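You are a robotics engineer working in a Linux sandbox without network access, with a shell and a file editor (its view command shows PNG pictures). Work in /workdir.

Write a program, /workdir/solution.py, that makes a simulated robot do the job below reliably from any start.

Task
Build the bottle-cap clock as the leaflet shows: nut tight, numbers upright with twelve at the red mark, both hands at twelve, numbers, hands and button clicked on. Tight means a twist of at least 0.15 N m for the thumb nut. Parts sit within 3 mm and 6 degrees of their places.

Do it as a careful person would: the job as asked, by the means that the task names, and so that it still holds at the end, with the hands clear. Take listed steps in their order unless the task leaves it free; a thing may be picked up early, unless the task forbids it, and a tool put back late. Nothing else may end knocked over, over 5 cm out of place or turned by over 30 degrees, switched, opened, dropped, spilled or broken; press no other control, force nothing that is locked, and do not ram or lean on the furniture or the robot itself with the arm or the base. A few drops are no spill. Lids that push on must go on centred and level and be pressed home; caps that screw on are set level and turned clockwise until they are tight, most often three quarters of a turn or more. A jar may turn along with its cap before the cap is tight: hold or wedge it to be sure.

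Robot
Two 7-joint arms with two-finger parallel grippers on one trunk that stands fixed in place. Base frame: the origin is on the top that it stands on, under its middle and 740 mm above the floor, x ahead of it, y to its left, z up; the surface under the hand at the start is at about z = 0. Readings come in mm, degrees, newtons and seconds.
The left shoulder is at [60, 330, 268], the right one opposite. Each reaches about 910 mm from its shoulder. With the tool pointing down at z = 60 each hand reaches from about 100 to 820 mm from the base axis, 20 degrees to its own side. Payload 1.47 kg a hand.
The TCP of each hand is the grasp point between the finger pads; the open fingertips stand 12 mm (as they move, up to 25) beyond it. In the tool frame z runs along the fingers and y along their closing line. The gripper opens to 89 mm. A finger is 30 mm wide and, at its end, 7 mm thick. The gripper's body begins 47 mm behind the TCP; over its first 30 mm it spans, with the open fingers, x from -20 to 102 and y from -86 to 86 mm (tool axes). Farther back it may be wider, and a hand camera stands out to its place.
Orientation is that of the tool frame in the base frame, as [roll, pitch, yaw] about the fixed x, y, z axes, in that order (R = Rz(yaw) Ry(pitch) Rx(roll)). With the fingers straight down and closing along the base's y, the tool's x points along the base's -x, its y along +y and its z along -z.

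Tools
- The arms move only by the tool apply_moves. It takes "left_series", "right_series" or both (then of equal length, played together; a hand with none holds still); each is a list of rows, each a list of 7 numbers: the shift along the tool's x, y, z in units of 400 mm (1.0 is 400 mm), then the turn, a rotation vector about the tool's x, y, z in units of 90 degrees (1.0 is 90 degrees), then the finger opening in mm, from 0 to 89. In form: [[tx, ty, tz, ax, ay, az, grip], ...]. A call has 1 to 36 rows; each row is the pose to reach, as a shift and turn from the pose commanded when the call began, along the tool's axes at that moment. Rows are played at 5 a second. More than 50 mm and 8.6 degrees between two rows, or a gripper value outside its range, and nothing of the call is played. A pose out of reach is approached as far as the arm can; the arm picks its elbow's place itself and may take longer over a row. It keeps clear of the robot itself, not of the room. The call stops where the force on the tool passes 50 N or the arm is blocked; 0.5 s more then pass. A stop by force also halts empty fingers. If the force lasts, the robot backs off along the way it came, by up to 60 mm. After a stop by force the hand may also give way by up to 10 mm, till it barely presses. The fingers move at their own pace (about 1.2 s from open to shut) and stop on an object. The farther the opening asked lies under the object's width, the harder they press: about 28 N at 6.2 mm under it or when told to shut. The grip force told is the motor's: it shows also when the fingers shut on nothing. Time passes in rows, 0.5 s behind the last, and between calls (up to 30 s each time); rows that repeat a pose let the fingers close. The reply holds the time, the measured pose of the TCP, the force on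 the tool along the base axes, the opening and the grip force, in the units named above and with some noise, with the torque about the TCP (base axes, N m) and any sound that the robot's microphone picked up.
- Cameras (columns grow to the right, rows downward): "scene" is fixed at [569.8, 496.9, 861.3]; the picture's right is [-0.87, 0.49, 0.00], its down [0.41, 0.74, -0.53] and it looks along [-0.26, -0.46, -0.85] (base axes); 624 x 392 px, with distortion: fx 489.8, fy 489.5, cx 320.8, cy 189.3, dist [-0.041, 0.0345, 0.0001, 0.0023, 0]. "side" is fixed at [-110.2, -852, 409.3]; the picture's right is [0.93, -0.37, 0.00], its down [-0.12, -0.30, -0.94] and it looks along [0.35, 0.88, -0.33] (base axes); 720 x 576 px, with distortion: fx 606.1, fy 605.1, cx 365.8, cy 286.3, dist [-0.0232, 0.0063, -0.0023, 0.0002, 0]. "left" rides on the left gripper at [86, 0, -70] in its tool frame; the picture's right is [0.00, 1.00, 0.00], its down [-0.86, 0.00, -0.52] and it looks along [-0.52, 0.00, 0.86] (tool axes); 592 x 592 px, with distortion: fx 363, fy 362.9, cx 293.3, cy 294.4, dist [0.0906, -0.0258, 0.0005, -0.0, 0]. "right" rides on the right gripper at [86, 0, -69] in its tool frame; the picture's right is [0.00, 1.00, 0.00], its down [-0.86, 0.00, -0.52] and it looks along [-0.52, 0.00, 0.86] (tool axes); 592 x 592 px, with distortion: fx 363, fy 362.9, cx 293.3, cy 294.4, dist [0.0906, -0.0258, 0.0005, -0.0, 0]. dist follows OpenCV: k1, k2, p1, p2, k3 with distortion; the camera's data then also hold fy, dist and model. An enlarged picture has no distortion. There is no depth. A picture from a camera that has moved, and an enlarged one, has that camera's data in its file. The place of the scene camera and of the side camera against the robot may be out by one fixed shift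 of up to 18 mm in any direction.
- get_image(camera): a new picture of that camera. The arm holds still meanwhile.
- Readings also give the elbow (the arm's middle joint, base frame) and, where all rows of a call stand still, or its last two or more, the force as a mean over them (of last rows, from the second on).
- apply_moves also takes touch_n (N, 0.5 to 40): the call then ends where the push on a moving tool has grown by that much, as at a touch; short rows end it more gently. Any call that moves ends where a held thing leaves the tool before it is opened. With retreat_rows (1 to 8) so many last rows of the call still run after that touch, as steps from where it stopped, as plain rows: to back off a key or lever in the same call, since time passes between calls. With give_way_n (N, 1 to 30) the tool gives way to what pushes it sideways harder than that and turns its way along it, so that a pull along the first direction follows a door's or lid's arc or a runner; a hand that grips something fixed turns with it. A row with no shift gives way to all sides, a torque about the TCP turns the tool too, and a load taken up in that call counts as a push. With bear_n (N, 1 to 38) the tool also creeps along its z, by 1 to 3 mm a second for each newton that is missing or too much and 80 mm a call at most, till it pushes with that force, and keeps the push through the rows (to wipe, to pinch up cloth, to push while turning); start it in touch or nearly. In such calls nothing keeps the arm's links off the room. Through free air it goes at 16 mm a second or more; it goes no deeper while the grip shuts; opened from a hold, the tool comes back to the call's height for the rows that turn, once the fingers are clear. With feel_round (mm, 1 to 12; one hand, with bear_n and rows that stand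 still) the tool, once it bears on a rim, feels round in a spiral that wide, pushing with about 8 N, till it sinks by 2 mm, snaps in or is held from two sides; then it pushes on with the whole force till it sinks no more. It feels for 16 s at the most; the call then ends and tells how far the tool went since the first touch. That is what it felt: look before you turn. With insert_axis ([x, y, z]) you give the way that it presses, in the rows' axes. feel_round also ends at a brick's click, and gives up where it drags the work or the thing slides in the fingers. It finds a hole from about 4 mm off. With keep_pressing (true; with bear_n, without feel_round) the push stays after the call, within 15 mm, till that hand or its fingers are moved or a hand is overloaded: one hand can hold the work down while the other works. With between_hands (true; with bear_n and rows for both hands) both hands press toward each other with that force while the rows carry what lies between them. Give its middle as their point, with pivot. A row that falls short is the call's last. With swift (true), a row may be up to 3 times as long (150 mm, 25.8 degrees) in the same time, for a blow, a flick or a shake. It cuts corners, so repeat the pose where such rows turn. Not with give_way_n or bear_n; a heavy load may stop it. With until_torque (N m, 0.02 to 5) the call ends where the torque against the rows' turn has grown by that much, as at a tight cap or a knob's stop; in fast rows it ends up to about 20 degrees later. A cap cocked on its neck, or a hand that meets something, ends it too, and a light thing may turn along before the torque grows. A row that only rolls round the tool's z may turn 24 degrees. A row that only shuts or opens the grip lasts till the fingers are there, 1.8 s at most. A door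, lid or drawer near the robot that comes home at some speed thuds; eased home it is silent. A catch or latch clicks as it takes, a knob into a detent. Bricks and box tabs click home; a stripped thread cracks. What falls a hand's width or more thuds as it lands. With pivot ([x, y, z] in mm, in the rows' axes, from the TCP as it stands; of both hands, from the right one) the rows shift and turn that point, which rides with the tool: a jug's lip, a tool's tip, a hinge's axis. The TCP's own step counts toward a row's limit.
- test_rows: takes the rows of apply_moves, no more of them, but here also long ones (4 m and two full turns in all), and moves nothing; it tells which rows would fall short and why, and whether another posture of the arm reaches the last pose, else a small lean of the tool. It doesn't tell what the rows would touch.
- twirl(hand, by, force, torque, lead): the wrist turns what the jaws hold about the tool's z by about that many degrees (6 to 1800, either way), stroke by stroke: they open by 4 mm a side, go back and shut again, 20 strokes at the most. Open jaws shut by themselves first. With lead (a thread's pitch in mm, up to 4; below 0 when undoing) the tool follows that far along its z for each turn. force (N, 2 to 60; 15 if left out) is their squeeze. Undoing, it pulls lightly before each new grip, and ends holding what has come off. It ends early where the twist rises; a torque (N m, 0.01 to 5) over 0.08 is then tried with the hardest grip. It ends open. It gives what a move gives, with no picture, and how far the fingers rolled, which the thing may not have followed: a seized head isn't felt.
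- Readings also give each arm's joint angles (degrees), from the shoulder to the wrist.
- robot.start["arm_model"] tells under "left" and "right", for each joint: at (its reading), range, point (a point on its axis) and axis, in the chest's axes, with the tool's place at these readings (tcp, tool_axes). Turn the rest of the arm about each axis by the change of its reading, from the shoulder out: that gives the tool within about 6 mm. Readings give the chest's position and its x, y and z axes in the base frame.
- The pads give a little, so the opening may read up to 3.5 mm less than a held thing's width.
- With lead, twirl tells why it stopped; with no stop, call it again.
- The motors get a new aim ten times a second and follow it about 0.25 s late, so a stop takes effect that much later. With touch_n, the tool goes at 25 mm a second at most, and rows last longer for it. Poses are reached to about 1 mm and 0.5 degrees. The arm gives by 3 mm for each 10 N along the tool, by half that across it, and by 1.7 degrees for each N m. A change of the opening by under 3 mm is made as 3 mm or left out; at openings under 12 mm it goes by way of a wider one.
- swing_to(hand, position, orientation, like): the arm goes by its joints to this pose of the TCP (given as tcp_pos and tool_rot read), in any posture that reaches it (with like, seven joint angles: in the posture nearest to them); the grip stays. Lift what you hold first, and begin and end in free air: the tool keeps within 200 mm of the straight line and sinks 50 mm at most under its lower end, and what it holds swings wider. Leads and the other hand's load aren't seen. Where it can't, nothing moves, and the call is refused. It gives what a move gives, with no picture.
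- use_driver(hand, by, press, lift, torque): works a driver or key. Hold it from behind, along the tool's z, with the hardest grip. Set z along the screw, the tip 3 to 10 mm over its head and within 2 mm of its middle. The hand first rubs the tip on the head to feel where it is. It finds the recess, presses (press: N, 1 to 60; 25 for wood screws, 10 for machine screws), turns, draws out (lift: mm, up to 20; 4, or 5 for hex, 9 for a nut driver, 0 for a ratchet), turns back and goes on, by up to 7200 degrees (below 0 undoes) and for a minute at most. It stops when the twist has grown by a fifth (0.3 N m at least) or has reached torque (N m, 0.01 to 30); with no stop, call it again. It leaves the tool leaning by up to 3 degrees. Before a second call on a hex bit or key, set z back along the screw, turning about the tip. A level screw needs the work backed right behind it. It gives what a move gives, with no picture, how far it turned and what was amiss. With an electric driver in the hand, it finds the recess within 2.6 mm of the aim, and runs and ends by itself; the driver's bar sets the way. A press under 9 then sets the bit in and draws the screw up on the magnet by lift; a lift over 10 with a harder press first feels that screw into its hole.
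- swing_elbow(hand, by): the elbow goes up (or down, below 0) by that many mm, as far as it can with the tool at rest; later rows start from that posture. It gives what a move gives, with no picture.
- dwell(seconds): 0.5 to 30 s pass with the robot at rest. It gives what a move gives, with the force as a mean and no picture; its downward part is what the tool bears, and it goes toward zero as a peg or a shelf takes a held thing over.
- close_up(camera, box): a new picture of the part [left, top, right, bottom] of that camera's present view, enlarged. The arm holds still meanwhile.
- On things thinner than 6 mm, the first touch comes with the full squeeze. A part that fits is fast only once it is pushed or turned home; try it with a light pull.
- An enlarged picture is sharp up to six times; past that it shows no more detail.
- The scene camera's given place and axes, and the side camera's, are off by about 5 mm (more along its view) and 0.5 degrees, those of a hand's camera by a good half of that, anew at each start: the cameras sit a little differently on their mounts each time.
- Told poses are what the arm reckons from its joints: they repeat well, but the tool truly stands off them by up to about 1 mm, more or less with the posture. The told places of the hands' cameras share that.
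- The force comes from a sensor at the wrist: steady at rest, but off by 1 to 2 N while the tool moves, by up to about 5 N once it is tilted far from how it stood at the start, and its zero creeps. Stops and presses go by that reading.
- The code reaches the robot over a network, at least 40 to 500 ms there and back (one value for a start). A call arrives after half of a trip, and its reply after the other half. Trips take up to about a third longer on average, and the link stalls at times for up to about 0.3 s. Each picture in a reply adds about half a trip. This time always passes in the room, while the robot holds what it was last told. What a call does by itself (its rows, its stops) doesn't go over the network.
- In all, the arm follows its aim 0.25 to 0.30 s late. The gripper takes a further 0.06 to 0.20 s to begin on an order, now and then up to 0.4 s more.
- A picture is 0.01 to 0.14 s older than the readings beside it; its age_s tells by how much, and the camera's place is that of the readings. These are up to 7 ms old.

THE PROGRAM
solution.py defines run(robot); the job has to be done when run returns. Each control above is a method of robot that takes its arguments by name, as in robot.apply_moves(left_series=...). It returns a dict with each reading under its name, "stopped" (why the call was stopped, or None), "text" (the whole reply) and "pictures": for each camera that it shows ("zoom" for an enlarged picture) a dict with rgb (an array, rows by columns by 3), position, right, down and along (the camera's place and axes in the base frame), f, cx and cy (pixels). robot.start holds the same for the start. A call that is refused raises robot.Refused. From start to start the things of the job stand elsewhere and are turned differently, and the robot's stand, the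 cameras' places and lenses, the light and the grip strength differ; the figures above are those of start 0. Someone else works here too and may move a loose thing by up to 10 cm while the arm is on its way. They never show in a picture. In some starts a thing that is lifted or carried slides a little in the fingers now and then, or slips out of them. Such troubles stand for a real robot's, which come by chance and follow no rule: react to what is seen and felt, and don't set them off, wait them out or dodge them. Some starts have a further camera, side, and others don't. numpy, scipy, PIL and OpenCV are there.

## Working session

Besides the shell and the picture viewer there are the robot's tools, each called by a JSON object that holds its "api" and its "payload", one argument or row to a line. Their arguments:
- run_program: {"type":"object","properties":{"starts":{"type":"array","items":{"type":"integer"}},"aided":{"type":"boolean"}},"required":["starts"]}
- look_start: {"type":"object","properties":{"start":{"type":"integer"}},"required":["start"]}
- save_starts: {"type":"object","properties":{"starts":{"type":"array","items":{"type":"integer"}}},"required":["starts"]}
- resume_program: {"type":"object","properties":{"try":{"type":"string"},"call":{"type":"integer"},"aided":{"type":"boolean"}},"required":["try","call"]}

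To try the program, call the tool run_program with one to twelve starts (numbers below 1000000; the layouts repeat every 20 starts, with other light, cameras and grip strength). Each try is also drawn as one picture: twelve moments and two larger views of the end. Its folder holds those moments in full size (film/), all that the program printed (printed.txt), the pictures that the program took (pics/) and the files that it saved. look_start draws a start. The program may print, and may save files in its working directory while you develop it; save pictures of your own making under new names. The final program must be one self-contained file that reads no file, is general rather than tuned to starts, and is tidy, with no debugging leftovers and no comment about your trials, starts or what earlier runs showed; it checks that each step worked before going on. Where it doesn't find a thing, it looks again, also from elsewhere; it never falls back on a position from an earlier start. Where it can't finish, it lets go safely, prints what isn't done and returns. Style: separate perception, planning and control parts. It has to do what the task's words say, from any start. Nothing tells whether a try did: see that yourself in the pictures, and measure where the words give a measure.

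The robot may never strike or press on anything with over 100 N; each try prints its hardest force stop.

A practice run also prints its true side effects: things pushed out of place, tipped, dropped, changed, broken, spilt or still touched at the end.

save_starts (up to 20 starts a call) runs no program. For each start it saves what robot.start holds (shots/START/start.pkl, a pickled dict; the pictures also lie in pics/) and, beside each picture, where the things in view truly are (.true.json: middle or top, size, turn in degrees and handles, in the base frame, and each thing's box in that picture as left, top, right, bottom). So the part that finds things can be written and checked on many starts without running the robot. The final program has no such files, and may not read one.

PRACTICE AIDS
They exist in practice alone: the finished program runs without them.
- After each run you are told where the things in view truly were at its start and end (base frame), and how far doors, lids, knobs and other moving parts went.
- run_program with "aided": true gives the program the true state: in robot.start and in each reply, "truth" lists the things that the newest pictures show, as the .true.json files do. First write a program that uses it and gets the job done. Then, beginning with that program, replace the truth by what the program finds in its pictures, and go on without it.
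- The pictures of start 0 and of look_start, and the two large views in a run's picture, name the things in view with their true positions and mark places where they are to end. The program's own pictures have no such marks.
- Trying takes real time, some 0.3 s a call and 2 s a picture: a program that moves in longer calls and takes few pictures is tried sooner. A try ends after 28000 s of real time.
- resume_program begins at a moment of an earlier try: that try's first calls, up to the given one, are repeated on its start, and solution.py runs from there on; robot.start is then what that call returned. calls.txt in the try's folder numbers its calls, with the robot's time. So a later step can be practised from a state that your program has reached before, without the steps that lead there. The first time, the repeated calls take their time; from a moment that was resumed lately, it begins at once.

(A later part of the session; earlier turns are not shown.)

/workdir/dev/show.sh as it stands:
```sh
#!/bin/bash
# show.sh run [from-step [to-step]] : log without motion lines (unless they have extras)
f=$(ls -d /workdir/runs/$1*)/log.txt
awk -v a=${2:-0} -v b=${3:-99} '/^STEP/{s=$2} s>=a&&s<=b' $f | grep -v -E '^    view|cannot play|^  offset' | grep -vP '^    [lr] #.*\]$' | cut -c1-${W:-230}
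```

```bash
cd /workdir && awk '/^STEP/{s=$2} s>=1&&s<=2' runs/037_start39/log.txt | grep -v "^    view" | cut -c1-260 | head -260
```

```text
STEP 1 movement after call 18 real 21
 > search movement
 > locate movement [63.94, 128.86, 4.0]
    r #19 45.2 [207.1, -579.4, 329.9, -59.5, 0.2] w 88.7 F [-0.1, 0.0, 0.4]
    r #20 46.6 [207.3, -579.4, 330.0, -59.5, 0.2] w 88.7 F [-0.1, 0.0, 0.3]
    l #22 53.6 [372.8, -146.9, 232.2, -56.7, 0.4] w 88.7 F [0.0, 0.0, -0.2]
    l #25 59.5 [343.1, -111.9, 116.3, 63.4, 0.1] w 88.7 F [-0.1, 0.0, -0.3]
    l #28 64.0 [339.9, -105.2, 116.4, -11.9, 0.1] w 88.7 F [-0.2, 0.1, -0.3]
    l #31 69.0 [347.1, -100.7, 116.5, -101.6, 0.2] w 88.7 F [-0.1, 0.1, -0.4]
    l #34 73.5 [352.6, -106.9, 116.5, -176.7, 0.3] w 88.7 F [-0.2, 0.2, -0.1]
  lens [1.87, -0.14, 4.21, -0.03, -0.05, 0.33] [-0.07, 0.0]
  agree cradle [6, 7, 8, 9, 10] [346.62, -100.09, 0.0, -0.32, 0.05] 0.87
    l #37 82.2 [64.1, 128.7, 119.6, -163.8, 0.2] w 88.7 F [-0.1, 0.3, -0.3]
    l #40 88.4 [64.0, 128.1, 118.9, -58.9, 0.2] w 88.7 F [0.0, 0.1, -0.1]
    l #43 93.3 [107.5, 128.7, 118.9, 1.3, 0.1] w 88.7 F [-0.2, 0.4, -0.3]
  near movement [11, 12, 13] [67.41, 128.25, 0.91, 40.3, 0.26] shown 0.84 cpu 6.11
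  refine movement v [11, 12, 13] [67.49, 128.24, 0.96, 40.28, 0.0] d [0.05, -0.06, 0.05, 0.0, 0.0, -0.02] shown 0.85
  plan movement L grasp [69.5, 125.9, 45.7, -49.7, 10.0] to [346.5, -103.1, 56.8, -90.3, 10.0] part [346.61, -100.08, 12.0, -0.32, 0.05] room 8.0 hold [4.78, -0.0, 44.6] cpu 0.75
 > take movement
    l #48 106.9 [69.1, 125.9, 81.7, -49.9, 10.0] w 16.1 F [-0.2, 0.2, -0.3]
  refine movement v [14] [67.32, 128.82, -0.01, 40.15, 0.0] d [0.25, 0.56, -0.97, 0.0, 0.0, -0.13] shown 0.85
    l #50 108.9 [69.2, 126.4, 64.9, -49.8, 10.0] w 16.1 F [-0.3, 0.4, -0.2]
    l #51 111.2 [69.5, 126.3, 44.6, -49.8, 9.9] w 16.1 F [-0.2, 0.4, -0.3]
    l #52 113.0 [69.5, 126.2, 44.7, -49.8, 9.9] w 7.8 F [-0.1, 0.4, -0.4]
    l #53 114.5 [69.6, 126.2, 59.1, -49.8, 9.9] w 7.8 F [0.0, 0.2, -0.6]
 > insert movement
PRINT Setback: the left arm found no clear way.
 > let_go
    l #54 116.1 [69.7, 126.2, 59.0, -49.8, 9.9] w 7.8 F [0.0, 0.5, -0.8]
    l #56 118.2 [69.4, 126.5, 100.4, -49.8, 9.9] w 7.8 F [0.0, 0.3, -0.9]
    l #58 120.3 [69.1, 126.5, 79.2, -49.8, 9.9] w 7.8 F [-0.1, 0.4, -0.7]
 > set_down
    l #59 123.6 [69.3, 125.9, 45.0, -49.8, 9.9] w 7.8 F [-0.2, 0.1, -0.8]
    l #60 125.1 [69.4, 125.9, 44.9, -49.8, 9.9] w 12.4 F [-0.3, 0.2, -0.4]
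    l #61 126.8 [68.8, 126.5, 80.0, -49.8, 9.9] w 12.4 F [-0.2, 0.0, -0.5]
    l #63 130.0 [72.1, 60.2, 260.0, -49.9, 0.1] w 12.4 F [0.1, 0.3, -0.5]
    l #64 132.7 [72.1, 60.0, 279.9, -87.5, 0.1] w 12.4 F [0.0, 0.2, -0.3]
    l #65 134.0 [72.2, 60.0, 280.0, -87.4, 0.1] w 12.4 F [-0.2, 0.1, -0.3]
 > search movement
    l #67 137.2 [155.7, -12.2, 289.9, -58.0, 0.1] w 88.7 F [-0.1, 0.4, -0.4]
 > locate movement [67.15, 134.13, 4.0]
    l #70 143.3 [67.8, 134.5, 118.9, 17.0, 0.3] w 88.7 F [-0.1, 0.4, -0.3]
    l #73 149.6 [67.9, 134.5, 118.6, -58.0, 0.1] w 88.7 F [0.0, 0.4, -0.2]
    l #76 156.8 [66.1, 135.3, 119.0, -162.9, 0.1] w 88.7 F [0.1, 0.3, -0.1]
  near movement [16, 17, 18] [67.36, 128.22, 0.35, 40.3, 0.13] shown 0.87 cpu 5.67
  refine movement v [16, 17, 18] [67.37, 128.27, 0.31, 40.27, 0.0] d [0.04, 0.03, -0.04, 0.0, 0.0, -0.03] shown 0.86
  plan movement L grasp [69.3, 126.0, 45.1, -49.7, 10.0] to [346.5, -103.1, 56.8, -90.3, 10.0] part [346.61, -100.08, 12.0, -0.32, 0.05] room 8.0 hold [4.78, -0.0, 44.6] cpu 0.57
 > take movement
    l #81 170.3 [69.0, 126.7, 80.7, -49.8, 10.0] w 16.1 F [0.1, 0.3, -0.1]
  refine movement v [19] [67.72, 128.39, 0.17, 40.14, 0.0] d [0.34, -0.14, -0.14, 0.0, 0.0, -0.13] shown 0.84
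    l #83 172.3 [70.3, 126.3, 65.3, -49.8, 10.0] w 16.1 F [0.1, 0.1, -0.2]
    l #84 174.6 [69.7, 126.5, 45.1, -49.8, 10.0] w 16.1 F [0.0, 0.2, -0.3]
    l #85 176.3 [69.7, 126.6, 45.1, -49.8, 10.0] w 7.8 F [0.3, 0.3, -0.4]
    l #86 177.8 [69.7, 126.8, 59.4, -49.8, 10.0] w 7.8 F [0.0, 0.3, -0.9]
 > insert movement
PRINT Setback: the left arm found no clear way.
 > let_go
    l #87 179.4 [69.7, 126.8, 59.3, -49.8, 10.0] w 7.8 F [0.1, 0.2, -1.0]
    l #89 181.5 [69.7, 126.3, 100.0, -49.8, 10.0] w 7.8 F [0.0, 0.2, -1.0]
    l #91 183.6 [69.6, 126.5, 80.2, -49.8, 10.0] w 4.3 F [0.1, 0.3, -0.2]
 > set_down
    l #92 184.9 [70.2, 125.4, 82.6, -49.8, 10.0] w 0.0 F [0.1, 0.9, 1.0] stopped in row 2 (left hand): TOUCH
    l #93 186.6 [69.8, 126.3, 82.3, -49.8, 10.0] w 12.1 F [0.4, 0.4, -0.3]
    l #94 188.4 [69.6, 126.8, 117.7, -49.8, 10.0] w 12.1 F [0.0, 0.4, -0.6]
    l #96 191.3 [72.9, 59.9, 259.6, -49.8, 0.0] w 12.1 F [0.0, 0.6, -0.2]
    l #97 193.3 [73.1, 60.0, 280.2, -87.3, 0.2] w 12.1 F [0.2, 0.5, 0.0]
    l #98 194.7 [73.2, 60.0, 280.3, -87.2, 0.2] w 12.1 F [0.3, 0.3, -0.2]
 > search movement
    l #100 197.8 [156.3, -12.9, 288.8, -58.0, 0.3] w 88.7 F [0.0, 0.6, -0.2]
 > locate movement [68.67, 134.54, 4.0]
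    l #103 204.1 [68.6, 135.2, 119.2, 17.5, 0.1] w 88.7 F [0.2, 0.1, -0.1]
    l #106 210.6 [69.1, 134.2, 118.9, -57.8, 0.1] w 88.7 F [0.2, 0.5, -0.1]
    l #109 217.6 [67.9, 134.7, 118.5, -162.7, 0.1] w 88.7 F [0.4, 0.5, -0.3]
  near movement [21, 22, 23] [69.13, 128.68, 0.29, 41.07, 0.24] shown 0.86 cpu 6.37
  refine movement v [21, 22, 23] [69.23, 128.75, 0.09, 41.09, 0.0] d [0.12, -0.02, -0.19, 0.0, 0.0, 0.01] shown 0.87
  plan movement L grasp [71.8, 127.0, 44.8, -33.9, 10.0] to [347.3, -103.0, 56.8, -75.3, 10.0] part [346.61, -100.08, 12.0, -0.32, 0.05] room 8.0 hold [4.78, -0.0, 44.6] cpu 0.68
 > take movement
    l #116 236.2 [71.5, 127.3, 80.0, -33.8, 10.0] w 16.1 F [0.3, 0.3, -0.1]
  refine movement v [24] [69.19, 129.21, 0.19, 40.96, 0.0] d [0.27, 0.38, 0.1, 0.0, 0.0, -0.12] shown 0.85
    l #118 238.2 [71.7, 127.2, 65.1, -33.8, 10.0] w 16.1 F [0.2, 0.4, -0.3]
    l #119 240.5 [71.5, 127.1, 44.6, -33.8, 10.0] w 16.1 F [0.0, 0.3, -0.4]
    l #120 242.2 [71.5, 127.2, 44.6, -34.0, 10.0] w 7.1 F [-0.2, 0.3, -0.2]
    l #121 243.8 [71.5, 127.6, 59.0, -34.0, 10.0] w 7.1 F [0.1, 0.4, -0.7]
 > insert movement
    l #123 248.7 [345.9, -104.5, 75.1, -75.3, 10.0] w 0.0 F [0.1, 0.0, -0.3] stopped in row 19 (left hand): the held thing left the tool; the commanded pose is now the measured one
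PRINT Setback: the left arm was stopped in row 19 (left hand): the held thing left the tool.
 > let_go
    l #124 250.1 [346.0, -104.2, 75.0, -75.2, 9.9] w 0.0 F [0.1, 0.2, -0.3]
    l #125 251.8 [346.0, -104.2, 75.0, -75.2, 9.9] w 4.0 F [0.2, 0.2, -0.3]
    l #127 254.1 [346.1, -104.8, 125.3, -75.2, 9.9] w 4.0 F [0.0, 0.3, -0.3]
    l #129 257.2 [297.1, -29.1, 260.6, -75.1, 0.3] w 4.0 F [0.2, 0.4, -0.4]
    l #130 259.3 [280.5, -3.5, 279.6, -56.7, 0.1] w 4.0 F [0.3, 0.3, -0.4]
    l #131 260.7 [280.5, -3.7, 279.7, -56.7, 0.2] w 4.0 F [0.4, 0.4, -0.5]
 > search movement
    l #133 264.2 [391.1, -169.5, 289.6, -56.2, 0.3] w 88.7 F [0.1, 0.4, -0.5]
 > locate movement [309.6, -67.08, 20.0]
    l #136 269.4 [309.7, -66.6, 134.8, 32.1, 0.1] w 88.7 F [0.0, 0.3, -0.2]
    l #139 274.3 [310.1, -67.1, 134.6, -57.8, 0.1] w 88.7 F [0.0, 0.2, -0.6]
    l #142 279.2 [309.1, -67.9, 134.5, -147.8, 0.2] w 88.7 F [0.0, 0.2, -0.6]
  near movement [26, 27, 28] [310.7, -69.96, 17.29, 1.97, 9.91] shown 0.89 cpu 7.76
 > put_aside movement [310.7, -69.96, 17.29]
  plan movement L grasp [306.4, -69.9, 42.0, 2.0, 9.9] to [222.9, 109.7, 25.1, -53.6, 0.0] part [222.87, 109.65, 0.0, -53.56, 0.0] room 8.0 hold [0.0, -0.0, 25.11] cpu 0.42
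 > take movement
    l #149 295.9 [306.3, -69.4, 76.9, 1.9, 9.6] w 63.9 F [0.0, 0.4, -0.2]
  refine movement v [29] [310.93, -69.72, 17.17, 2.0, 10.31] d [0.21, 0.23, -0.15, -0.11, -0.39, 0.03] shown 0.86
    l #151 297.8 [306.4, -70.0, 61.3, 1.9, 10.1] w 63.9 F [-0.1, 0.6, -0.5]
    l #152 300.1 [306.2, -70.0, 41.7, 1.9, 10.1] w 63.9 F [0.1, 0.7, -0.4]
    l #153 302.4 [306.2, -70.2, 42.0, 1.9, 10.1] w 56.1 F [-0.1, 0.6, -0.1]
    l #154 303.9 [306.0, -69.7, 56.1, 1.9, 10.1] w 56.1 F [0.4, 0.5, -1.0]
    l #156 307.6 [222.5, 109.6, 44.8, -53.6, 0.3] w 56.1 F [0.1, 0.4, -0.9]
 > check_load
  held movement v 30 [222.88, 110.24, 19.68, -53.64, 0.23] tool d [-0.58, -0.26, 0.14, 0.01, 0.13, 0.14] shown 0.86
 > set_down
    l #158 311.2 [222.3, 108.6, 25.9, -53.6, 0.2] w 56.1 F [-0.1, 0.6, -0.2] stopped in row 7 (left hand): TOUCH
    l #159 312.7 [222.4, 108.5, 25.9, -53.6, 0.2] w 60.1 F [0.0, 0.6, -0.5]
    l #160 314.5 [222.0, 109.1, 61.1, -53.6, 0.2] w 60.1 F [0.2, 0.4, -0.3]
 > locate movement [230.0, 100.0, 29.0]
    l #162 319.1 [230.2, 99.8, 143.7, 36.6, 0.2] w 60.1 F [-0.1, 0.8, -0.3]
    l #165 324.0 [229.9, 99.6, 144.0, -53.5, 0.1] w 60.1 F [0.2, 0.3, -0.3]
    l #168 329.0 [229.3, 99.4, 143.8, -143.6, 0.1] w 60.1 F [0.2, 0.5, -0.3]
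  near movement [31, 32, 33] [222.61, 108.84, 0.28, -54.05, 0.25] shown 0.88 cpu 7.34
  refine movement v [31, 32, 33] [222.63, 108.91, 0.27, -54.12, 0.0] d [-0.04, 0.06, -0.01, 0.0, 0.0, -0.07] shown 0.89
  plan movement L grasp [222.6, 108.9, 28.4, -144.1, 0.0] to [346.6, -100.1, 40.1, -90.3, 0.1] part [346.61, -100.08, 12.0, -0.32, 0.05] room 8.0 hold [-0.0, -0.0, 28.11] cpu 0.24
 > take movement
    l #175 341.3 [222.6, 109.4, 63.3, -144.1, 0.1] w 63.9 F [0.0, 0.6, -0.2]
  refine movement v [34] [222.98, 109.23, 0.2, -53.97, 0.0] d [-0.06, 0.47, -0.07, 0.0, 0.0, 0.15] shown 0.9
    l #177 343.2 [222.7, 109.3, 48.7, -144.1, 0.1] w 63.9 F [0.0, 0.4, -0.4]
    l #178 345.8 [222.8, 109.1, 28.0, -144.1, 0.1] w 63.9 F [0.3, 0.4, -0.3]
    l #179 348.2 [222.7, 109.1, 28.0, -144.1, 0.2] w 56.1 F [0.2, 0.7, 0.1]
    l #180 349.8 [222.9, 108.3, 42.3, -144.1, 0.2] w 56.1 F [0.1, 0.3, -0.9]
 > insert movement
    l #182 352.5 [293.4, -5.3, 73.5, -114.3, 0.3] w 48.4 F [0.3, 0.6, -0.3] stopped in row 7 (left hand): the held thing left the tool; the commanded pose is now the measured one
PRINT Setback: the left arm was stopped in row 7 (left hand): the held thing left the tool.
 > let_go
    l #183 353.9 [293.2, -5.2, 73.3, -114.4, 0.2] w 48.4 F [0.3, 0.6, -0.3]
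    l #184 355.4 [293.2, -5.2, 73.3, -114.4, 0.2] w 52.4 F [0.2, 0.8, -0.4]
    l #186 357.8 [293.3, -5.2, 123.4, -114.4, 0.2] w 52.4 F [0.3, 0.5, -0.6]
    l #188 360.3 [294.0, -5.5, 260.5, -114.4, 0.2] w 52.4 F [0.2, 0.5, -0.4]
    l #189 362.5 [289.2, 1.3, 280.1, -55.2, 0.3] w 52.4 F [0.2, 0.7, -0.2]
    l #190 363.9 [289.2, 1.3, 280.0, -55.3, 0.3] w 52.4 F [0.2, 0.6, -0.4]
 > search movement
    l #192 366.6 [340.0, -72.1, 289.8, -54.9, 0.6] w 88.7 F [0.0, 0.6, -0.3]
 > locate movement [268.23, 56.23, 4.0]
    l #195 371.9 [268.0, 56.7, 119.1, 37.1, 0.2] w 88.7 F [0.0, 0.6, -0.3]
    l #198 376.9 [268.6, 56.7, 118.8, -52.5, 0.1] w 88.7 F [0.2, 0.5, -0.3]
    l #201 381.9 [268.1, 56.1, 119.3, -142.5, 0.3] w 88.7 F [0.0, 0.7, -0.7]
  near movement [36, 37, 38] [265.96, 55.7, 0.3, -29.37, 0.17] shown 0.87 cpu 7.14
  refine movement v [36, 37, 38] [265.91, 55.73, 0.31, -29.38, 0.0] d [-0.06, -0.0, 0.01, 0.0, 0.0, -0.0] shown 0.87
    l #208 394.4 [267.4, 56.4, 260.4, -142.5, 0.2] w 88.7 F [-0.3, 0.4, -0.6]
    l #209 397.2 [345.6, 379.8, 329.9, 10.0, 0.1] w 88.7 F [0.0, 0.3, -0.6]
    l #210 398.5 [345.6, 379.7, 330.0, 9.8, 0.2] w 88.7 F [-0.2, 0.4, -0.6]
    r #214 407.6 [383.2, -71.0, 230.5, 38.8, 0.1] w 88.7 F [0.0, 0.0, 0.1]
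    r #217 413.4 [351.9, -102.7, 115.0, 158.8, 0.1] w 88.7 F [0.2, 0.1, 0.2]
    r #220 417.9 [345.9, -106.8, 115.1, 83.7, 0.2] w 88.7 F [0.2, 0.0, 0.2]
    r #223 422.9 [340.7, -99.5, 114.9, -6.3, 0.1] w 88.7 F [0.2, -0.1, 0.5]
    r #226 427.4 [345.5, -93.7, 114.9, -81.4, 0.2] w 88.7 F [0.2, -0.1, 0.3]
  lens [2.49, 2.33, -1.53, 0.17, -0.35, -0.09] [-0.04, 0.03]
  agree cradle [39, 40, 41, 42, 43] [345.14, -99.6, 0.0, -0.18, 0.15] 0.86
  plan movement R grasp [265.9, 55.7, 28.4, 60.6, 0.0] to [346.6, -100.1, 40.1, 89.7, 0.1] part [346.61, -100.08, 12.0, -0.32, 0.05] room 8.0 hold [0.0, -0.0, 28.11] cpu 1.97
 > take movement
    r #229 437.5 [265.2, 55.5, 63.1, 60.5, 0.2] w 63.9 F [0.2, 0.0, 0.4]
  refine movement v [44] [264.99, 56.26, 0.52, -29.25, 0.0] d [-1.06, 0.01, 0.21, 0.0, 0.0, 0.12] shown 0.85
    r #231 439.5 [265.7, 56.2, 48.1, 60.5, 0.2] w 63.9 F [0.2, 0.0, 0.3]
    r #232 441.8 [265.4, 56.8, 28.8, 60.5, 0.1] w 63.9 F [0.4, 0.1, 0.3]
    r #233 444.1 [265.5, 56.8, 29.1, 60.8, 0.1] w 56.1 F [0.0, -0.1, 0.5]
    r #234 445.6 [265.3, 55.8, 42.4, 60.8, 0.1] w 56.1 F [0.5, -0.1, -0.3]
 > insert movement
    r #236 449.3 [345.6, -99.1, 58.5, 89.5, 0.4] w 56.1 F [0.4, 0.1, -0.3]
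 > check_load
  held movement v 45 [346.34, -99.05, 30.19, -0.53, 0.85] tool d [0.56, 0.69, 0.03, 0.04, 0.7, 0.28] shown 0.83
  agree cradle [46] [345.3, -99.44, 0.46, -0.28, 0.22] 0.87
    r #239 452.6 [344.9, -99.2, 47.6, 89.6, 0.6] w 56.1 F [0.5, 0.0, 0.0]
    r #240 454.9 [345.2, -99.0, 40.9, 89.6, 0.6] w 56.1 F [0.2, -0.6, 1.1] stopped in row 5 (right hand): TOUCH
    r #241 456.4 [345.2, -98.9, 40.9, 89.6, 0.6] w 60.1 F [0.3, -0.1, 0.6]
 > confirm movement
    r #242 457.9 [345.4, -99.0, 60.3, 89.6, 0.6] w 60.1 F [0.3, -0.3, 0.3]
  refine movement v [47] [345.69, -99.38, 12.31, -0.42, 0.56] d [-0.1, -0.13, -0.27, 0.35, -0.02, 0.02] shown 0.76
  offset movement [0.38, -0.15, 0.35, -0.14]
  offset movement [0.38, -0.15, 0.35, -0.14]
STEP 2 board after call 243 real 273
 > search board
  large board [373.23, 251.76, 35.0, 12.17, 0.0]
    r #245 463.6 [351.8, 253.5, 252.4, 133.3, 0.4] w 88.7 F [0.3, -0.6, -0.1] stops so far: 1, the hardest at 50 N stopped in row 16 (right hand): the force on the tool passed its limit at 50 N (the readings are from after the stop) (hand on the other arm); th
PRINT Setback: the right arm was stopped in row 16 (right hand): the force on the tool passed its limit at 50 N (the readings are from after the stop) (hand on the other arm).
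 > let_go
    r #246 464.9 [351.9, 252.7, 252.5, 133.4, 0.6] w 88.7 F [0.4, 0.0, 0.2] stops so far: 1, the hardest at 50 N
    r #247 467.4 [239.0, 27.0, 280.1, 63.4, 0.1] w 88.7 F [0.0, -0.2, 0.2] stops so far: 1, the hardest at 50 N
    r #248 468.8 [239.0, 27.5, 280.2, 63.5, 0.1] w 88.7 F [0.3, 0.0, 0.4] stops so far: 1, the hardest at 50 N
 > search board
  large board [373.23, 251.76, 35.0, 12.17, 0.0]
    r #250 474.8 [343.3, 290.4, 296.3, 136.1, 7.5] w 88.7 F [-1.5, -0.9, 1.9] stops so far: 2, the hardest at 59 N stopped in row 13 (left hand): the force on the tool passed its limit at 59 N (the readings are from after the stop) (hand on the other arm); the
PRINT Setback: the right arm was stopped in row 13 (left hand): the force on the tool passed its limit at 59 N (the readings are from after the stop) (hand on the other arm).
 > let_go
    r #251 476.1 [340.8, 288.6, 295.1, 136.1, 5.9] w 88.7 F [0.3, -0.1, 0.4] stops so far: 2, the hardest at 59 N
    r #252 480.4 [225.4, 34.0, 294.9, 65.8, 0.1] w 88.7 F [0.6, 0.3, 0.3] stops so far: 2, the hardest at 59 N
    r #253 481.8 [225.3, 34.0, 294.7, 65.8, 0.2] w 88.7 F [0.5, 0.2, 0.5] stops so far: 2, the hardest at 59 N
 > search board
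  large board [373.23, 251.76, 35.0, 12.17, 0.0]
    cannot play [340.77, 282.35, 252.0, 136.7, 180.0] right hand would fall short: row 12: the arm is stretched; short by 10.0 mm and 2.0 degrees; another posture of the arm reaches the last pose)
    cannot play [340.77, 282.35, 252.0, 136.7, 180.0] right hand would fall short: row 12: the arm is stretched; short by 10.0 mm and 1.0 degrees; another posture of the arm reaches the last pose)
    cannot play [340.77, 282.35, 252.0, 136.7, 180.0] right hand would fall short: row 12: the arm is stretched; short by 10.0 mm and 6.0 degrees; another posture of the arm reaches the last pose)
    r #258 487.5 [341.2, 282.0, 251.3, 136.4, 0.2] w 88.7 F [0.4, 0.1, 0.5] stops so far: 2, the hardest at 59 N
    r #261 492.8 [343.8, 288.5, 260.5, 82.8, 6.5] w 88.7 F [0.6, -0.3, 0.9] stops so far: 3, the hardest at 59 N stopped in row 18 (left hand): the force on the tool passed its limit at 55 N (the readings are from after the stop) (hand on the other arm); the c
PRINT Setback: the right arm was stopped in row 18 (left hand): the force on the tool passed its limit at 55 N (the readings are from after the stop) (hand on the other arm).
 > let_go
    r #262 494.2 [343.0, 287.5, 260.1, 81.7, 5.4] w 88.7 F [0.1, 0.3, 0.6] stops so far: 3, the hardest at 59 N
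    r #263 496.7 [226.5, 33.2, 279.6, 65.3, 0.2] w 88.7 F [0.5, 0.1, 0.3] stops so far: 3, the hardest at 59 N
    r #264 498.1 [226.6, 33.8, 279.9, 65.4, 0.1] w 88.7 F [0.5, 0.1, 0.5] stops so far: 3, the hardest at 59 N
 > search board
  large board [373.23, 251.76, 35.0, 12.17, 0.0]
    r #266 502.9 [416.4, 241.2, 251.1, -13.4, 0.4] w 88.7 F [0.4, 0.0, 0.5] stops so far: 3, the hardest at 59 N
    r #269 512.0 [343.2, 281.5, 252.4, 132.7, 0.2] w 88.7 F [0.1, 0.1, 0.3] stops so far: 3, the hardest at 59 N
    r #270 513.5 [341.5, 281.9, 252.1, 136.8, 0.1] w 88.7 F [0.4, 0.2, 0.4] stops so far: 3, the hardest at 59 N
  agree dial [49, 50] [371.6, 254.02, 35.39, 12.29, 0.06] 0.78
  plan board R grasp [346.7, 175.9, 66.2, -17.7, 0.0] to [304.2, -170.6, 59.1, -30.3, 0.2] part [345.5, -99.63, 28.46, -0.28, 0.22] room 8.0 hold [0.0, -82.0, 30.81] cpu 0.55
 > measure_shaft
    r #277 521.8 [342.9, -123.2, 118.6, 83.9, 0.2] w 88.7 F [0.4, 0.2, 0.5] stops so far: 3, the hardest at 59 N
    r #280 526.7 [323.1, -97.4, 119.2, -6.0, 0.3] w 88.7 F [0.4, 0.2, 0.3] stops so far: 3, the hardest at 59 N
  agree cradle [53] [345.69, -99.86, 0.13, -0.25, 0.13] 0.82
  agree shaft [51, 52] [345.76, -98.8, 11.77, -0.42, 0.56] 0.77
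 > take board
    r #284 531.9 [347.0, 176.2, 136.2, -17.6, 0.2] w 33.5 F [0.5, 0.2, 0.6] stops so far: 3, the hardest at 59 N
  agree dial [54] [372.17, 253.82, 35.51, 12.27, 0.0] 0.85
  refine board v [54] [372.17, 253.82, 35.51, 12.27, 0.0] d [0.51, -0.32, 0.12, 0.0, 0.0, -0.02] shown 0.85
    r #286 534.1 [347.5, 176.2, 85.9, -17.6, 0.1] w 33.5 F [0.3, 0.4, 0.4] stops so far: 3, the hardest at 59 N
    r #287 536.4 [347.8, 175.6, 66.1, -17.6, 0.2] w 33.5 F [0.4, 0.4, 0.7] stops so far: 3, the hardest at 59 N
    r #288 538.7 [347.6, 175.4, 66.0, -17.6, 0.2] w 25.1 F [0.4, 0.0, 0.8] stops so far: 3, the hardest at 59 N
    r #289 540.2 [348.0, 175.6, 80.1, -18.1, 0.1] w 25.1 F [0.3, 0.4, -1.4] stops so far: 3, the hardest at 59 N
 > insert board
    r #291 544.9 [304.6, -170.8, 129.8, -30.2, 0.1] w 25.1 F [0.3, 0.4, -1.2] stops so far: 3, the hardest at 59 N
 > check_load
  held board v 55 [345.21, -98.95, 99.48, -0.31, 0.12] tool d [-0.56, -0.59, -0.12, 0.11, 0.14, -0.02] shown 0.87
    r #293 548.5 [304.9, -171.9, 101.5, -30.2, 0.1] w 25.1 F [0.3, 0.6, -1.2] stops so far: 3, the hardest at 59 N
    r #294 555.5 [305.1, -171.9, 58.9, -30.2, 0.1] w 25.1 F [0.1, 0.2, 0.3] stops so far: 3, the hardest at 59 N
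    r #295 557.0 [305.3, -171.4, 57.7, -30.2, 0.1] w 30.1 F [0.4, 0.2, 0.7] stops so far: 3, the hardest at 59 N
 > confirm board
    r #296 559.1 [304.9, -171.6, 127.8, -30.2, 0.1] w 30.1 F [0.2, 0.0, 0.1] stops so far: 3, the hardest at 59 N
  agree dial [56] [345.86, -99.97, 28.6, -0.14, 0.19] 0.84
  refine board v [56] [345.86, -99.97, 28.6, -0.14, 0.19] d [0.09, -0.01, -0.27, -0.24, -0.0, 0.17] shown 0.84
  offset board [0.44, 0.47, 0.16, 0.11]
  offset board [0.44, 0.47, 0.16, 0.11]
```

```bash
cd /workdir && W=220 dev/show.sh 037_start39 13 13 | sed 's/stops so far: 3, the hardest at 59 N//' | grep -vP '^    [lr] #.*\] $' | head -70; W=220 dev/show.sh 037_start39 19 21 | sed 's/stops so far: 3, the hardest at 59 N//' | grep -vP '^    [lr] #.*\] $' | head -90
```

```text
STEP 13 cap 10 after call 629 real 801
  plan cap 10 R grasp [309.7, -352.6, 45.6, 40.0, 0.0] to [387.2, -29.6, 60.1, -15.3, 0.2] part [387.27, -29.6, 37.51, -0.28, 0.21] room 8.0 hold [0.0, -0.0, 22.59] cpu 0.23
 > take cap 10
  refine cap 10 v [132] [309.14, -352.56, 23.09, 54.1, 0.0] d [-0.28, 0.47, 0.09, 0.0, 0.0, -0.93] shown 1.0
 > insert cap 10
 > check_load
  SLID cap 10 v 133 [386.46, -28.41, 51.26, 0.1, 7.39] tool d [-0.83, -0.76, -1.41, 7.58, -0.59, -0.4] shown 1.0
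  agree dial [134] [345.82, -100.2, 28.11, -0.31, 0.25] 0.91
    r #644 1303.7 [388.6, -27.3, 60.3, -15.3, 7.7] w 30.4 F [0.1, 0.3, 1.0]  stopped in row 5 (right hand): TOUCH
 > check_load
  held cap 10 v 135 [387.65, -29.48, 46.88, -0.28, 0.61] tool d [0.04, 0.19, -0.3, 0.11, 0.11, 0.05] shown 1.0
    r #648 1309.3 [389.0, -27.1, 60.3, -15.3, 7.7] w 30.4 F [0.6, 0.3, 0.9]  stopped in row 5 (right hand): TOUCH
 > check_load
  held cap 10 v 136 [387.99, -29.22, 46.06, -0.26, 0.46] tool d [-0.02, -0.04, -0.08, -0.03, 0.19, -0.0] shown 1.0
    r #652 1314.7 [389.7, -26.9, 60.5, -15.3, 7.7] w 30.4 F [0.3, 0.5, 0.8]  stopped in row 6 (right hand): TOUCH
 > check_load
  held cap 10 v 137 [388.38, -29.21, 46.04, -0.26, 0.44] tool d [0.25, -0.17, -0.1, 0.01, -0.02, 0.01] shown 1.0
    r #656 1320.1 [388.3, -26.5, 60.5, -15.3, 7.7] w 30.4 F [0.2, 0.3, 0.9]  stopped in row 6 (right hand): TOUCH
 > check_load
  held cap 10 v 138 [387.6, -28.95, 46.16, -0.23, 0.54] tool d [0.16, 0.08, 0.09, 0.02, 0.12, -0.01] shown 1.0
    r #660 1325.7 [388.3, -27.8, 60.6, -15.3, 7.7] w 30.4 F [0.3, 0.4, 0.7]  stopped in row 6 (right hand): TOUCH
 > check_load
  held cap 10 v 139 [387.33, -29.74, 46.13, -0.25, 0.48] tool d [0.06, 0.09, -0.06, 0.0, -0.07, 0.01] shown 1.0
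    r #664 1331.1 [388.9, -28.7, 60.6, -15.3, 7.7] w 30.4 F [0.7, 0.6, 0.7]  stopped in row 5 (right hand): TOUCH
 > check_load
  held cap 10 v 140 [387.97, -30.75, 45.78, -0.26, 0.57] tool d [0.11, -0.15, 0.14, 0.04, 0.11, 0.02] shown 1.0
    r #668 1336.3 [389.6, -26.9, 60.5, -15.3, 7.7] w 30.4 F [0.5, 0.5, 0.7]  stopped in row 4 (right hand): TOUCH
 > check_load
  held cap 10 v 141 [388.64, -28.92, 46.21, -0.25, 0.46] tool d [-0.23, 0.05, -0.13, -0.0, -0.11, -0.02] shown 1.0
    r #672 1341.7 [387.6, -26.6, 60.5, -15.3, 7.7] w 30.4 F [0.4, 0.5, 0.4]  stopped in row 5 (right hand): TOUCH
 > check_load
  held cap 10 v 142 [386.55, -28.82, 46.15, -0.26, 0.54] tool d [-0.15, 0.14, 0.08, 0.02, 0.09, 0.03] shown 1.0
    r #676 1347.0 [388.2, -28.5, 60.4, -15.3, 7.7] w 30.4 F [0.5, 0.6, 0.9]  stopped in row 5 (right hand): TOUCH
 > check_load
  held cap 10 v 143 [387.08, -30.69, 46.1, -0.3, 0.42] tool d [-0.01, -0.11, -0.16, -0.02, -0.15, 0.02] shown 1.0
    r #680 1352.5 [390.1, -28.2, 60.7, -15.3, 7.7] w 30.4 F [0.0, 0.7, 0.5]  stopped in row 5 (right hand): TOUCH
 > check_load
  held cap 10 v 144 [389.5, -30.74, 46.62, -0.27, 0.96] tool d [0.29, -0.06, 0.1, 0.35, -1.31, -0.2] shown 1.0
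PRINT Setback: the cap 10 catches above its seat.
 > let_go
 > set_down
 > search cap 10
 > read_caps
  tray [277.76, -402.41, 0.0, 30.01, 0.0] {10: [309.0, -353.0, 23.0, 55.0], 11: [245.0, -450.0, 23.0, 35.0], 5: [290.0, -424.0, 23.0, 0.0], 2: [219.0, -405.0, 23.0, 5.0], 8: [361.0, -443.0, 23.0, 65.0]}
  plan cap 10 R grasp [308.8, -353.4, 45.6, 40.0, 0.0] to [387.1, -29.3, 59.8, -15.3, 0.2] part [387.18, -29.38, 37.22, -0.31, 0.25] room 8.0 hold [0.0, -0.0, 22.59] cpu 0.23
 > take cap 10
  refine cap 10 v [146] [308.85, -352.67, 23.09, 54.3, 0.0] d [0.63, 0.4, 0.09, 0.0, 0.0, -0.7] shown 1.0
 > insert cap 10
 > check_load
  held cap 10 v 147 [387.47, -29.44, 50.19, -0.16, 1.11] tool d [-0.02, 0.32, 0.09, -0.91, 0.03, -0.04] shown 1.0
  agree dial [148] [345.9, -100.24, 28.17, -0.32, 0.25] 0.88
    r #712 1420.3 [387.1, -29.5, 60.9, -15.2, 0.3] w 30.7 F [0.4, 0.4, 1.0]  stopped in row 5 (right hand): TOUCH
 > aim cap 10
  refine cap 10 v [149] [387.65, -29.13, 38.26, -0.12, 0.17] d [-0.04, 0.25, 0.06, 0.3, 0.14, 0.04] shown 1.0
 > touch_top cap 10
    r #718 1429.4 [387.7, -29.9, 68.9, -15.2, 0.3] w 0.0 F [0.4, 0.6, 0.6]  stopped in row 6 (right hand): TOUCH
 > press_home cap 10
    r #719 1432.0 [387.7, -29.6, 67.6, -15.2, 0.3] w 0.0 F [-2.8, -2.3, 9.4] heard: snap 
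 > confirm cap 10
  refine cap 10 v [150] [387.61, -29.59, 37.48, 0.44, 0.18] d [-0.04, -0.46, -0.78, -0.05, -0.1, 0.56] shown 1.0
STEP 19 minute hand after call 880 real 1059
  plan minute hand R grasp [533.6, -508.1, 27.7, 59.0, 0.0] to [345.9, -100.0, 83.5, 14.8, 0.0] part [345.92, -99.98, 55.77, -0.25, 0.0] room 8.0 hold [0.0, -0.0, 27.73] cpu 0.31
 > take minute hand
  refine minute hand v [181] [533.51, -508.17, 0.04, 43.93, 0.0] d [-0.09, -0.01, 0.04, 0.0, 0.0, -0.03] shown 0.98
 > insert minute hand
 > check_load
  held minute hand v 182 [346.95, -99.09, 84.06, 0.27, 0.23] tool d [1.28, -0.56, -0.02, -0.08, -0.12, -0.34] shown 0.91
  agree dial [183] [345.97, -100.31, 28.02, -0.26, 0.0] 0.95
    r #895 1729.6 [345.5, -100.4, 85.0, 14.5, 0.2] w 14.3 F [0.7, 1.0, 1.0]  stopped in row 12 (right hand): TOUCH
 > aim minute hand
  onshaft minute hand v 184 [0.52, 0.16, 2.74, -0.84, 3.56] shown 0.94
 > touch_top minute hand
    r #901 1738.4 [345.4, -100.1, 91.5, -1.2, 0.2] w 9.6 F [0.8, 1.1, 0.6]  stopped in row 6 (right hand): TOUCH
  onshaft minute hand v 185 [0.77, 0.05, 2.28, -1.16, 0.19] shown 0.89
 > press_home minute hand
    r #905 1745.7 [345.9, -99.1, 89.8, -1.2, 0.2] w 11.2 F [-6.5, -6.1, 25.4] heard: snap 
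    r #907 1749.0 [345.7, -99.5, 93.2, -1.2, 0.2] w 9.6 F [0.7, 0.8, 0.3]  stopped in row 2 (right hand): the held thing left the tool; the commanded pose is now the measured one
PRINT Setback: the right arm was stopped in row 2 (right hand): the held thing left the tool.
 > let_go
 > aim minute hand
  onshaft minute hand v 186 [0.38, 0.88, 2.24, -1.16, 0.46] shown 0.92
 > confirm minute hand
  agree dial [187] [346.09, -100.26, 28.04, -0.18, 0.0] 0.95
  onshaft minute hand v 188 [0.29, 0.38, 1.21, -1.06, 0.0] shown 0.93
STEP 20 button after call 923 real 1100
 > search button
 > locate button [422.27, 261.94, 38.0]
  near button [189, 190, 191] None shown False cpu 0.73
 > locate button [297.29, -311.02, 28.0]
  near button [192, 193, 194] None shown False cpu 0.94
 > locate button [464.32, -531.26, 4.0]
  near button [195, 196, 197] None shown False cpu 0.85
 > locate button [385.63, -564.85, 4.0]
  near button [199, 200, 201] [383.47, -564.52, -0.11, -5.24, 0.2] shown 0.98 cpu 1.07
  refine button v [199, 200, 201] [383.5, -564.53, -0.11, -5.36, 0.0] d [0.03, -0.01, -0.0, 0.0, 0.0, -0.13] shown 0.98
  plan button R grasp [383.5, -564.5, 26.6, -35.4, 0.0] to [345.5, -99.6, 92.7, 29.8, 0.0] part [345.57, -99.6, 66.04, 59.82, 0.0] room 8.0 hold [0.0, -0.0, 26.69] cpu 0.35
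 > take button
  refine button v [202] [383.38, -564.68, 0.17, -6.49, 0.0] d [-0.1, -0.16, 0.28, 0.0, 0.0, -1.13] shown 1.0
 > insert button
 > check_load
  held button v 203 [346.31, -98.74, 75.89, 57.79, 0.58] tool d [0.68, -0.5, -0.42, 0.38, -0.01, 1.92] shown 0.98
  agree dial [204] [345.84, -100.29, 28.25, -0.21, 0.0] 0.93
    r #977 1869.0 [345.6, -99.6, 93.9, 31.9, 0.6] w 12.7 F [0.9, 1.1, 0.7]  stopped in row 5 (right hand): TOUCH
    r #978 1871.3 [345.4, -99.4, 92.6, 31.9, 0.6] w 12.7 F [-1.8, -1.7, 8.5] heard: snap 
 > confirm button
  agree dial [205] [346.1, -100.79, 28.22, -0.13, 0.0] 0.99
  refine button v [206] [345.81, -99.91, 66.49, -0.41, 0.0] d [0.22, 0.23, 0.26, -0.04, -0.05, -0.3] shown 1.0
STEP 21 new after call 985 real 1158
 > look_over
  agree dial [207] [346.17, -100.66, 27.96, -0.14, 0.0] 0.96
  refine cap 12 v [208] [428.29, -100.45, 37.96, -0.23, 0.0] d [-0.09, 0.22, 0.0, -0.0, -0.0, -0.22] shown 1.0
  refine cap 3 v [208] [346.09, -182.61, 36.99, 1.7, 0.0] d [-0.44, 0.22, -0.33, 0.0, 0.0, 1.59] shown 1.0
  refine cap 6 v [208] [264.39, -100.19, 37.17, -0.01, 0.0] d [-0.17, 0.6, -0.34, -0.0, -0.0, -0.02] shown 0.98
  refine cap 9 v [208] [346.75, -18.5, 37.62, -0.34, 0.0] d [-0.14, 0.52, -0.1, 0.0, -0.0, -0.13] shown 1.0
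  refine cap 1 v [208] [417.3, -141.57, 37.3, 0.05, 0.0] d [-0.33, 0.66, -0.24, -0.0, -0.0, 0.25] shown 1.0
  refine cap 4 v [208] [305.17, -171.36, 37.13, 0.33, 0.0] d [-0.2, 0.57, -0.47, -0.0, -0.0, -0.04] shown 0.96
  refine cap 7 v [208] [275.45, -59.24, 37.1, 0.03, 0.0] d [-0.1, 0.58, -0.39, -0.0, -0.0, -0.06] shown 1.0
  refine cap 10 v [208] [387.54, -29.55, 37.43, 0.56, 0.0] d [-0.14, 0.37, -0.14, 0.0, -0.0, -0.07] shown 1.0
  refine cap 2 v [208] [387.22, -171.4, 37.42, 0.07, 0.0] d [-0.53, 1.09, -0.38, 0.0, -0.0, 0.3] shown 1.0
  refine cap 5 v [208] [275.38, -141.12, 37.32, -0.69, 0.0] d [-0.2, 0.39, -0.53, 0.0, -0.0, -0.2] shown 1.0
  refine cap 8 v [208] [305.69, -29.32, 37.35, -0.38, 0.0] d [0.08, 0.26, -0.23, -0.0, -0.0, -0.12] shown 1.0
  refine cap 11 v [208] [417.46, -59.6, 37.62, -0.33, 0.0] d [-0.27, 0.31, 0.01, -0.0, -0.0, 0.0] shown 1.0
  refine hour hand v [208] [345.4, -99.95, 46.25, 0.44, 0.0] d [-0.14, -0.05, 0.03, -0.0, -0.0, 0.47] shown 0.95
  refine minute hand v [208] [346.0, -99.49, 56.96, -1.28, 0.0] d [0.02, 0.14, -0.03, 0.0, -0.0, -0.08] shown 0.86
  refine button v [208] [345.88, -99.62, 66.1, -0.49, 0.0] d [-0.01, 0.18, -0.16, 0.0, 0.0, -0.06] shown 0.86
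PRINT The clock is built.
real 1165.54 calls 993 views 208
```

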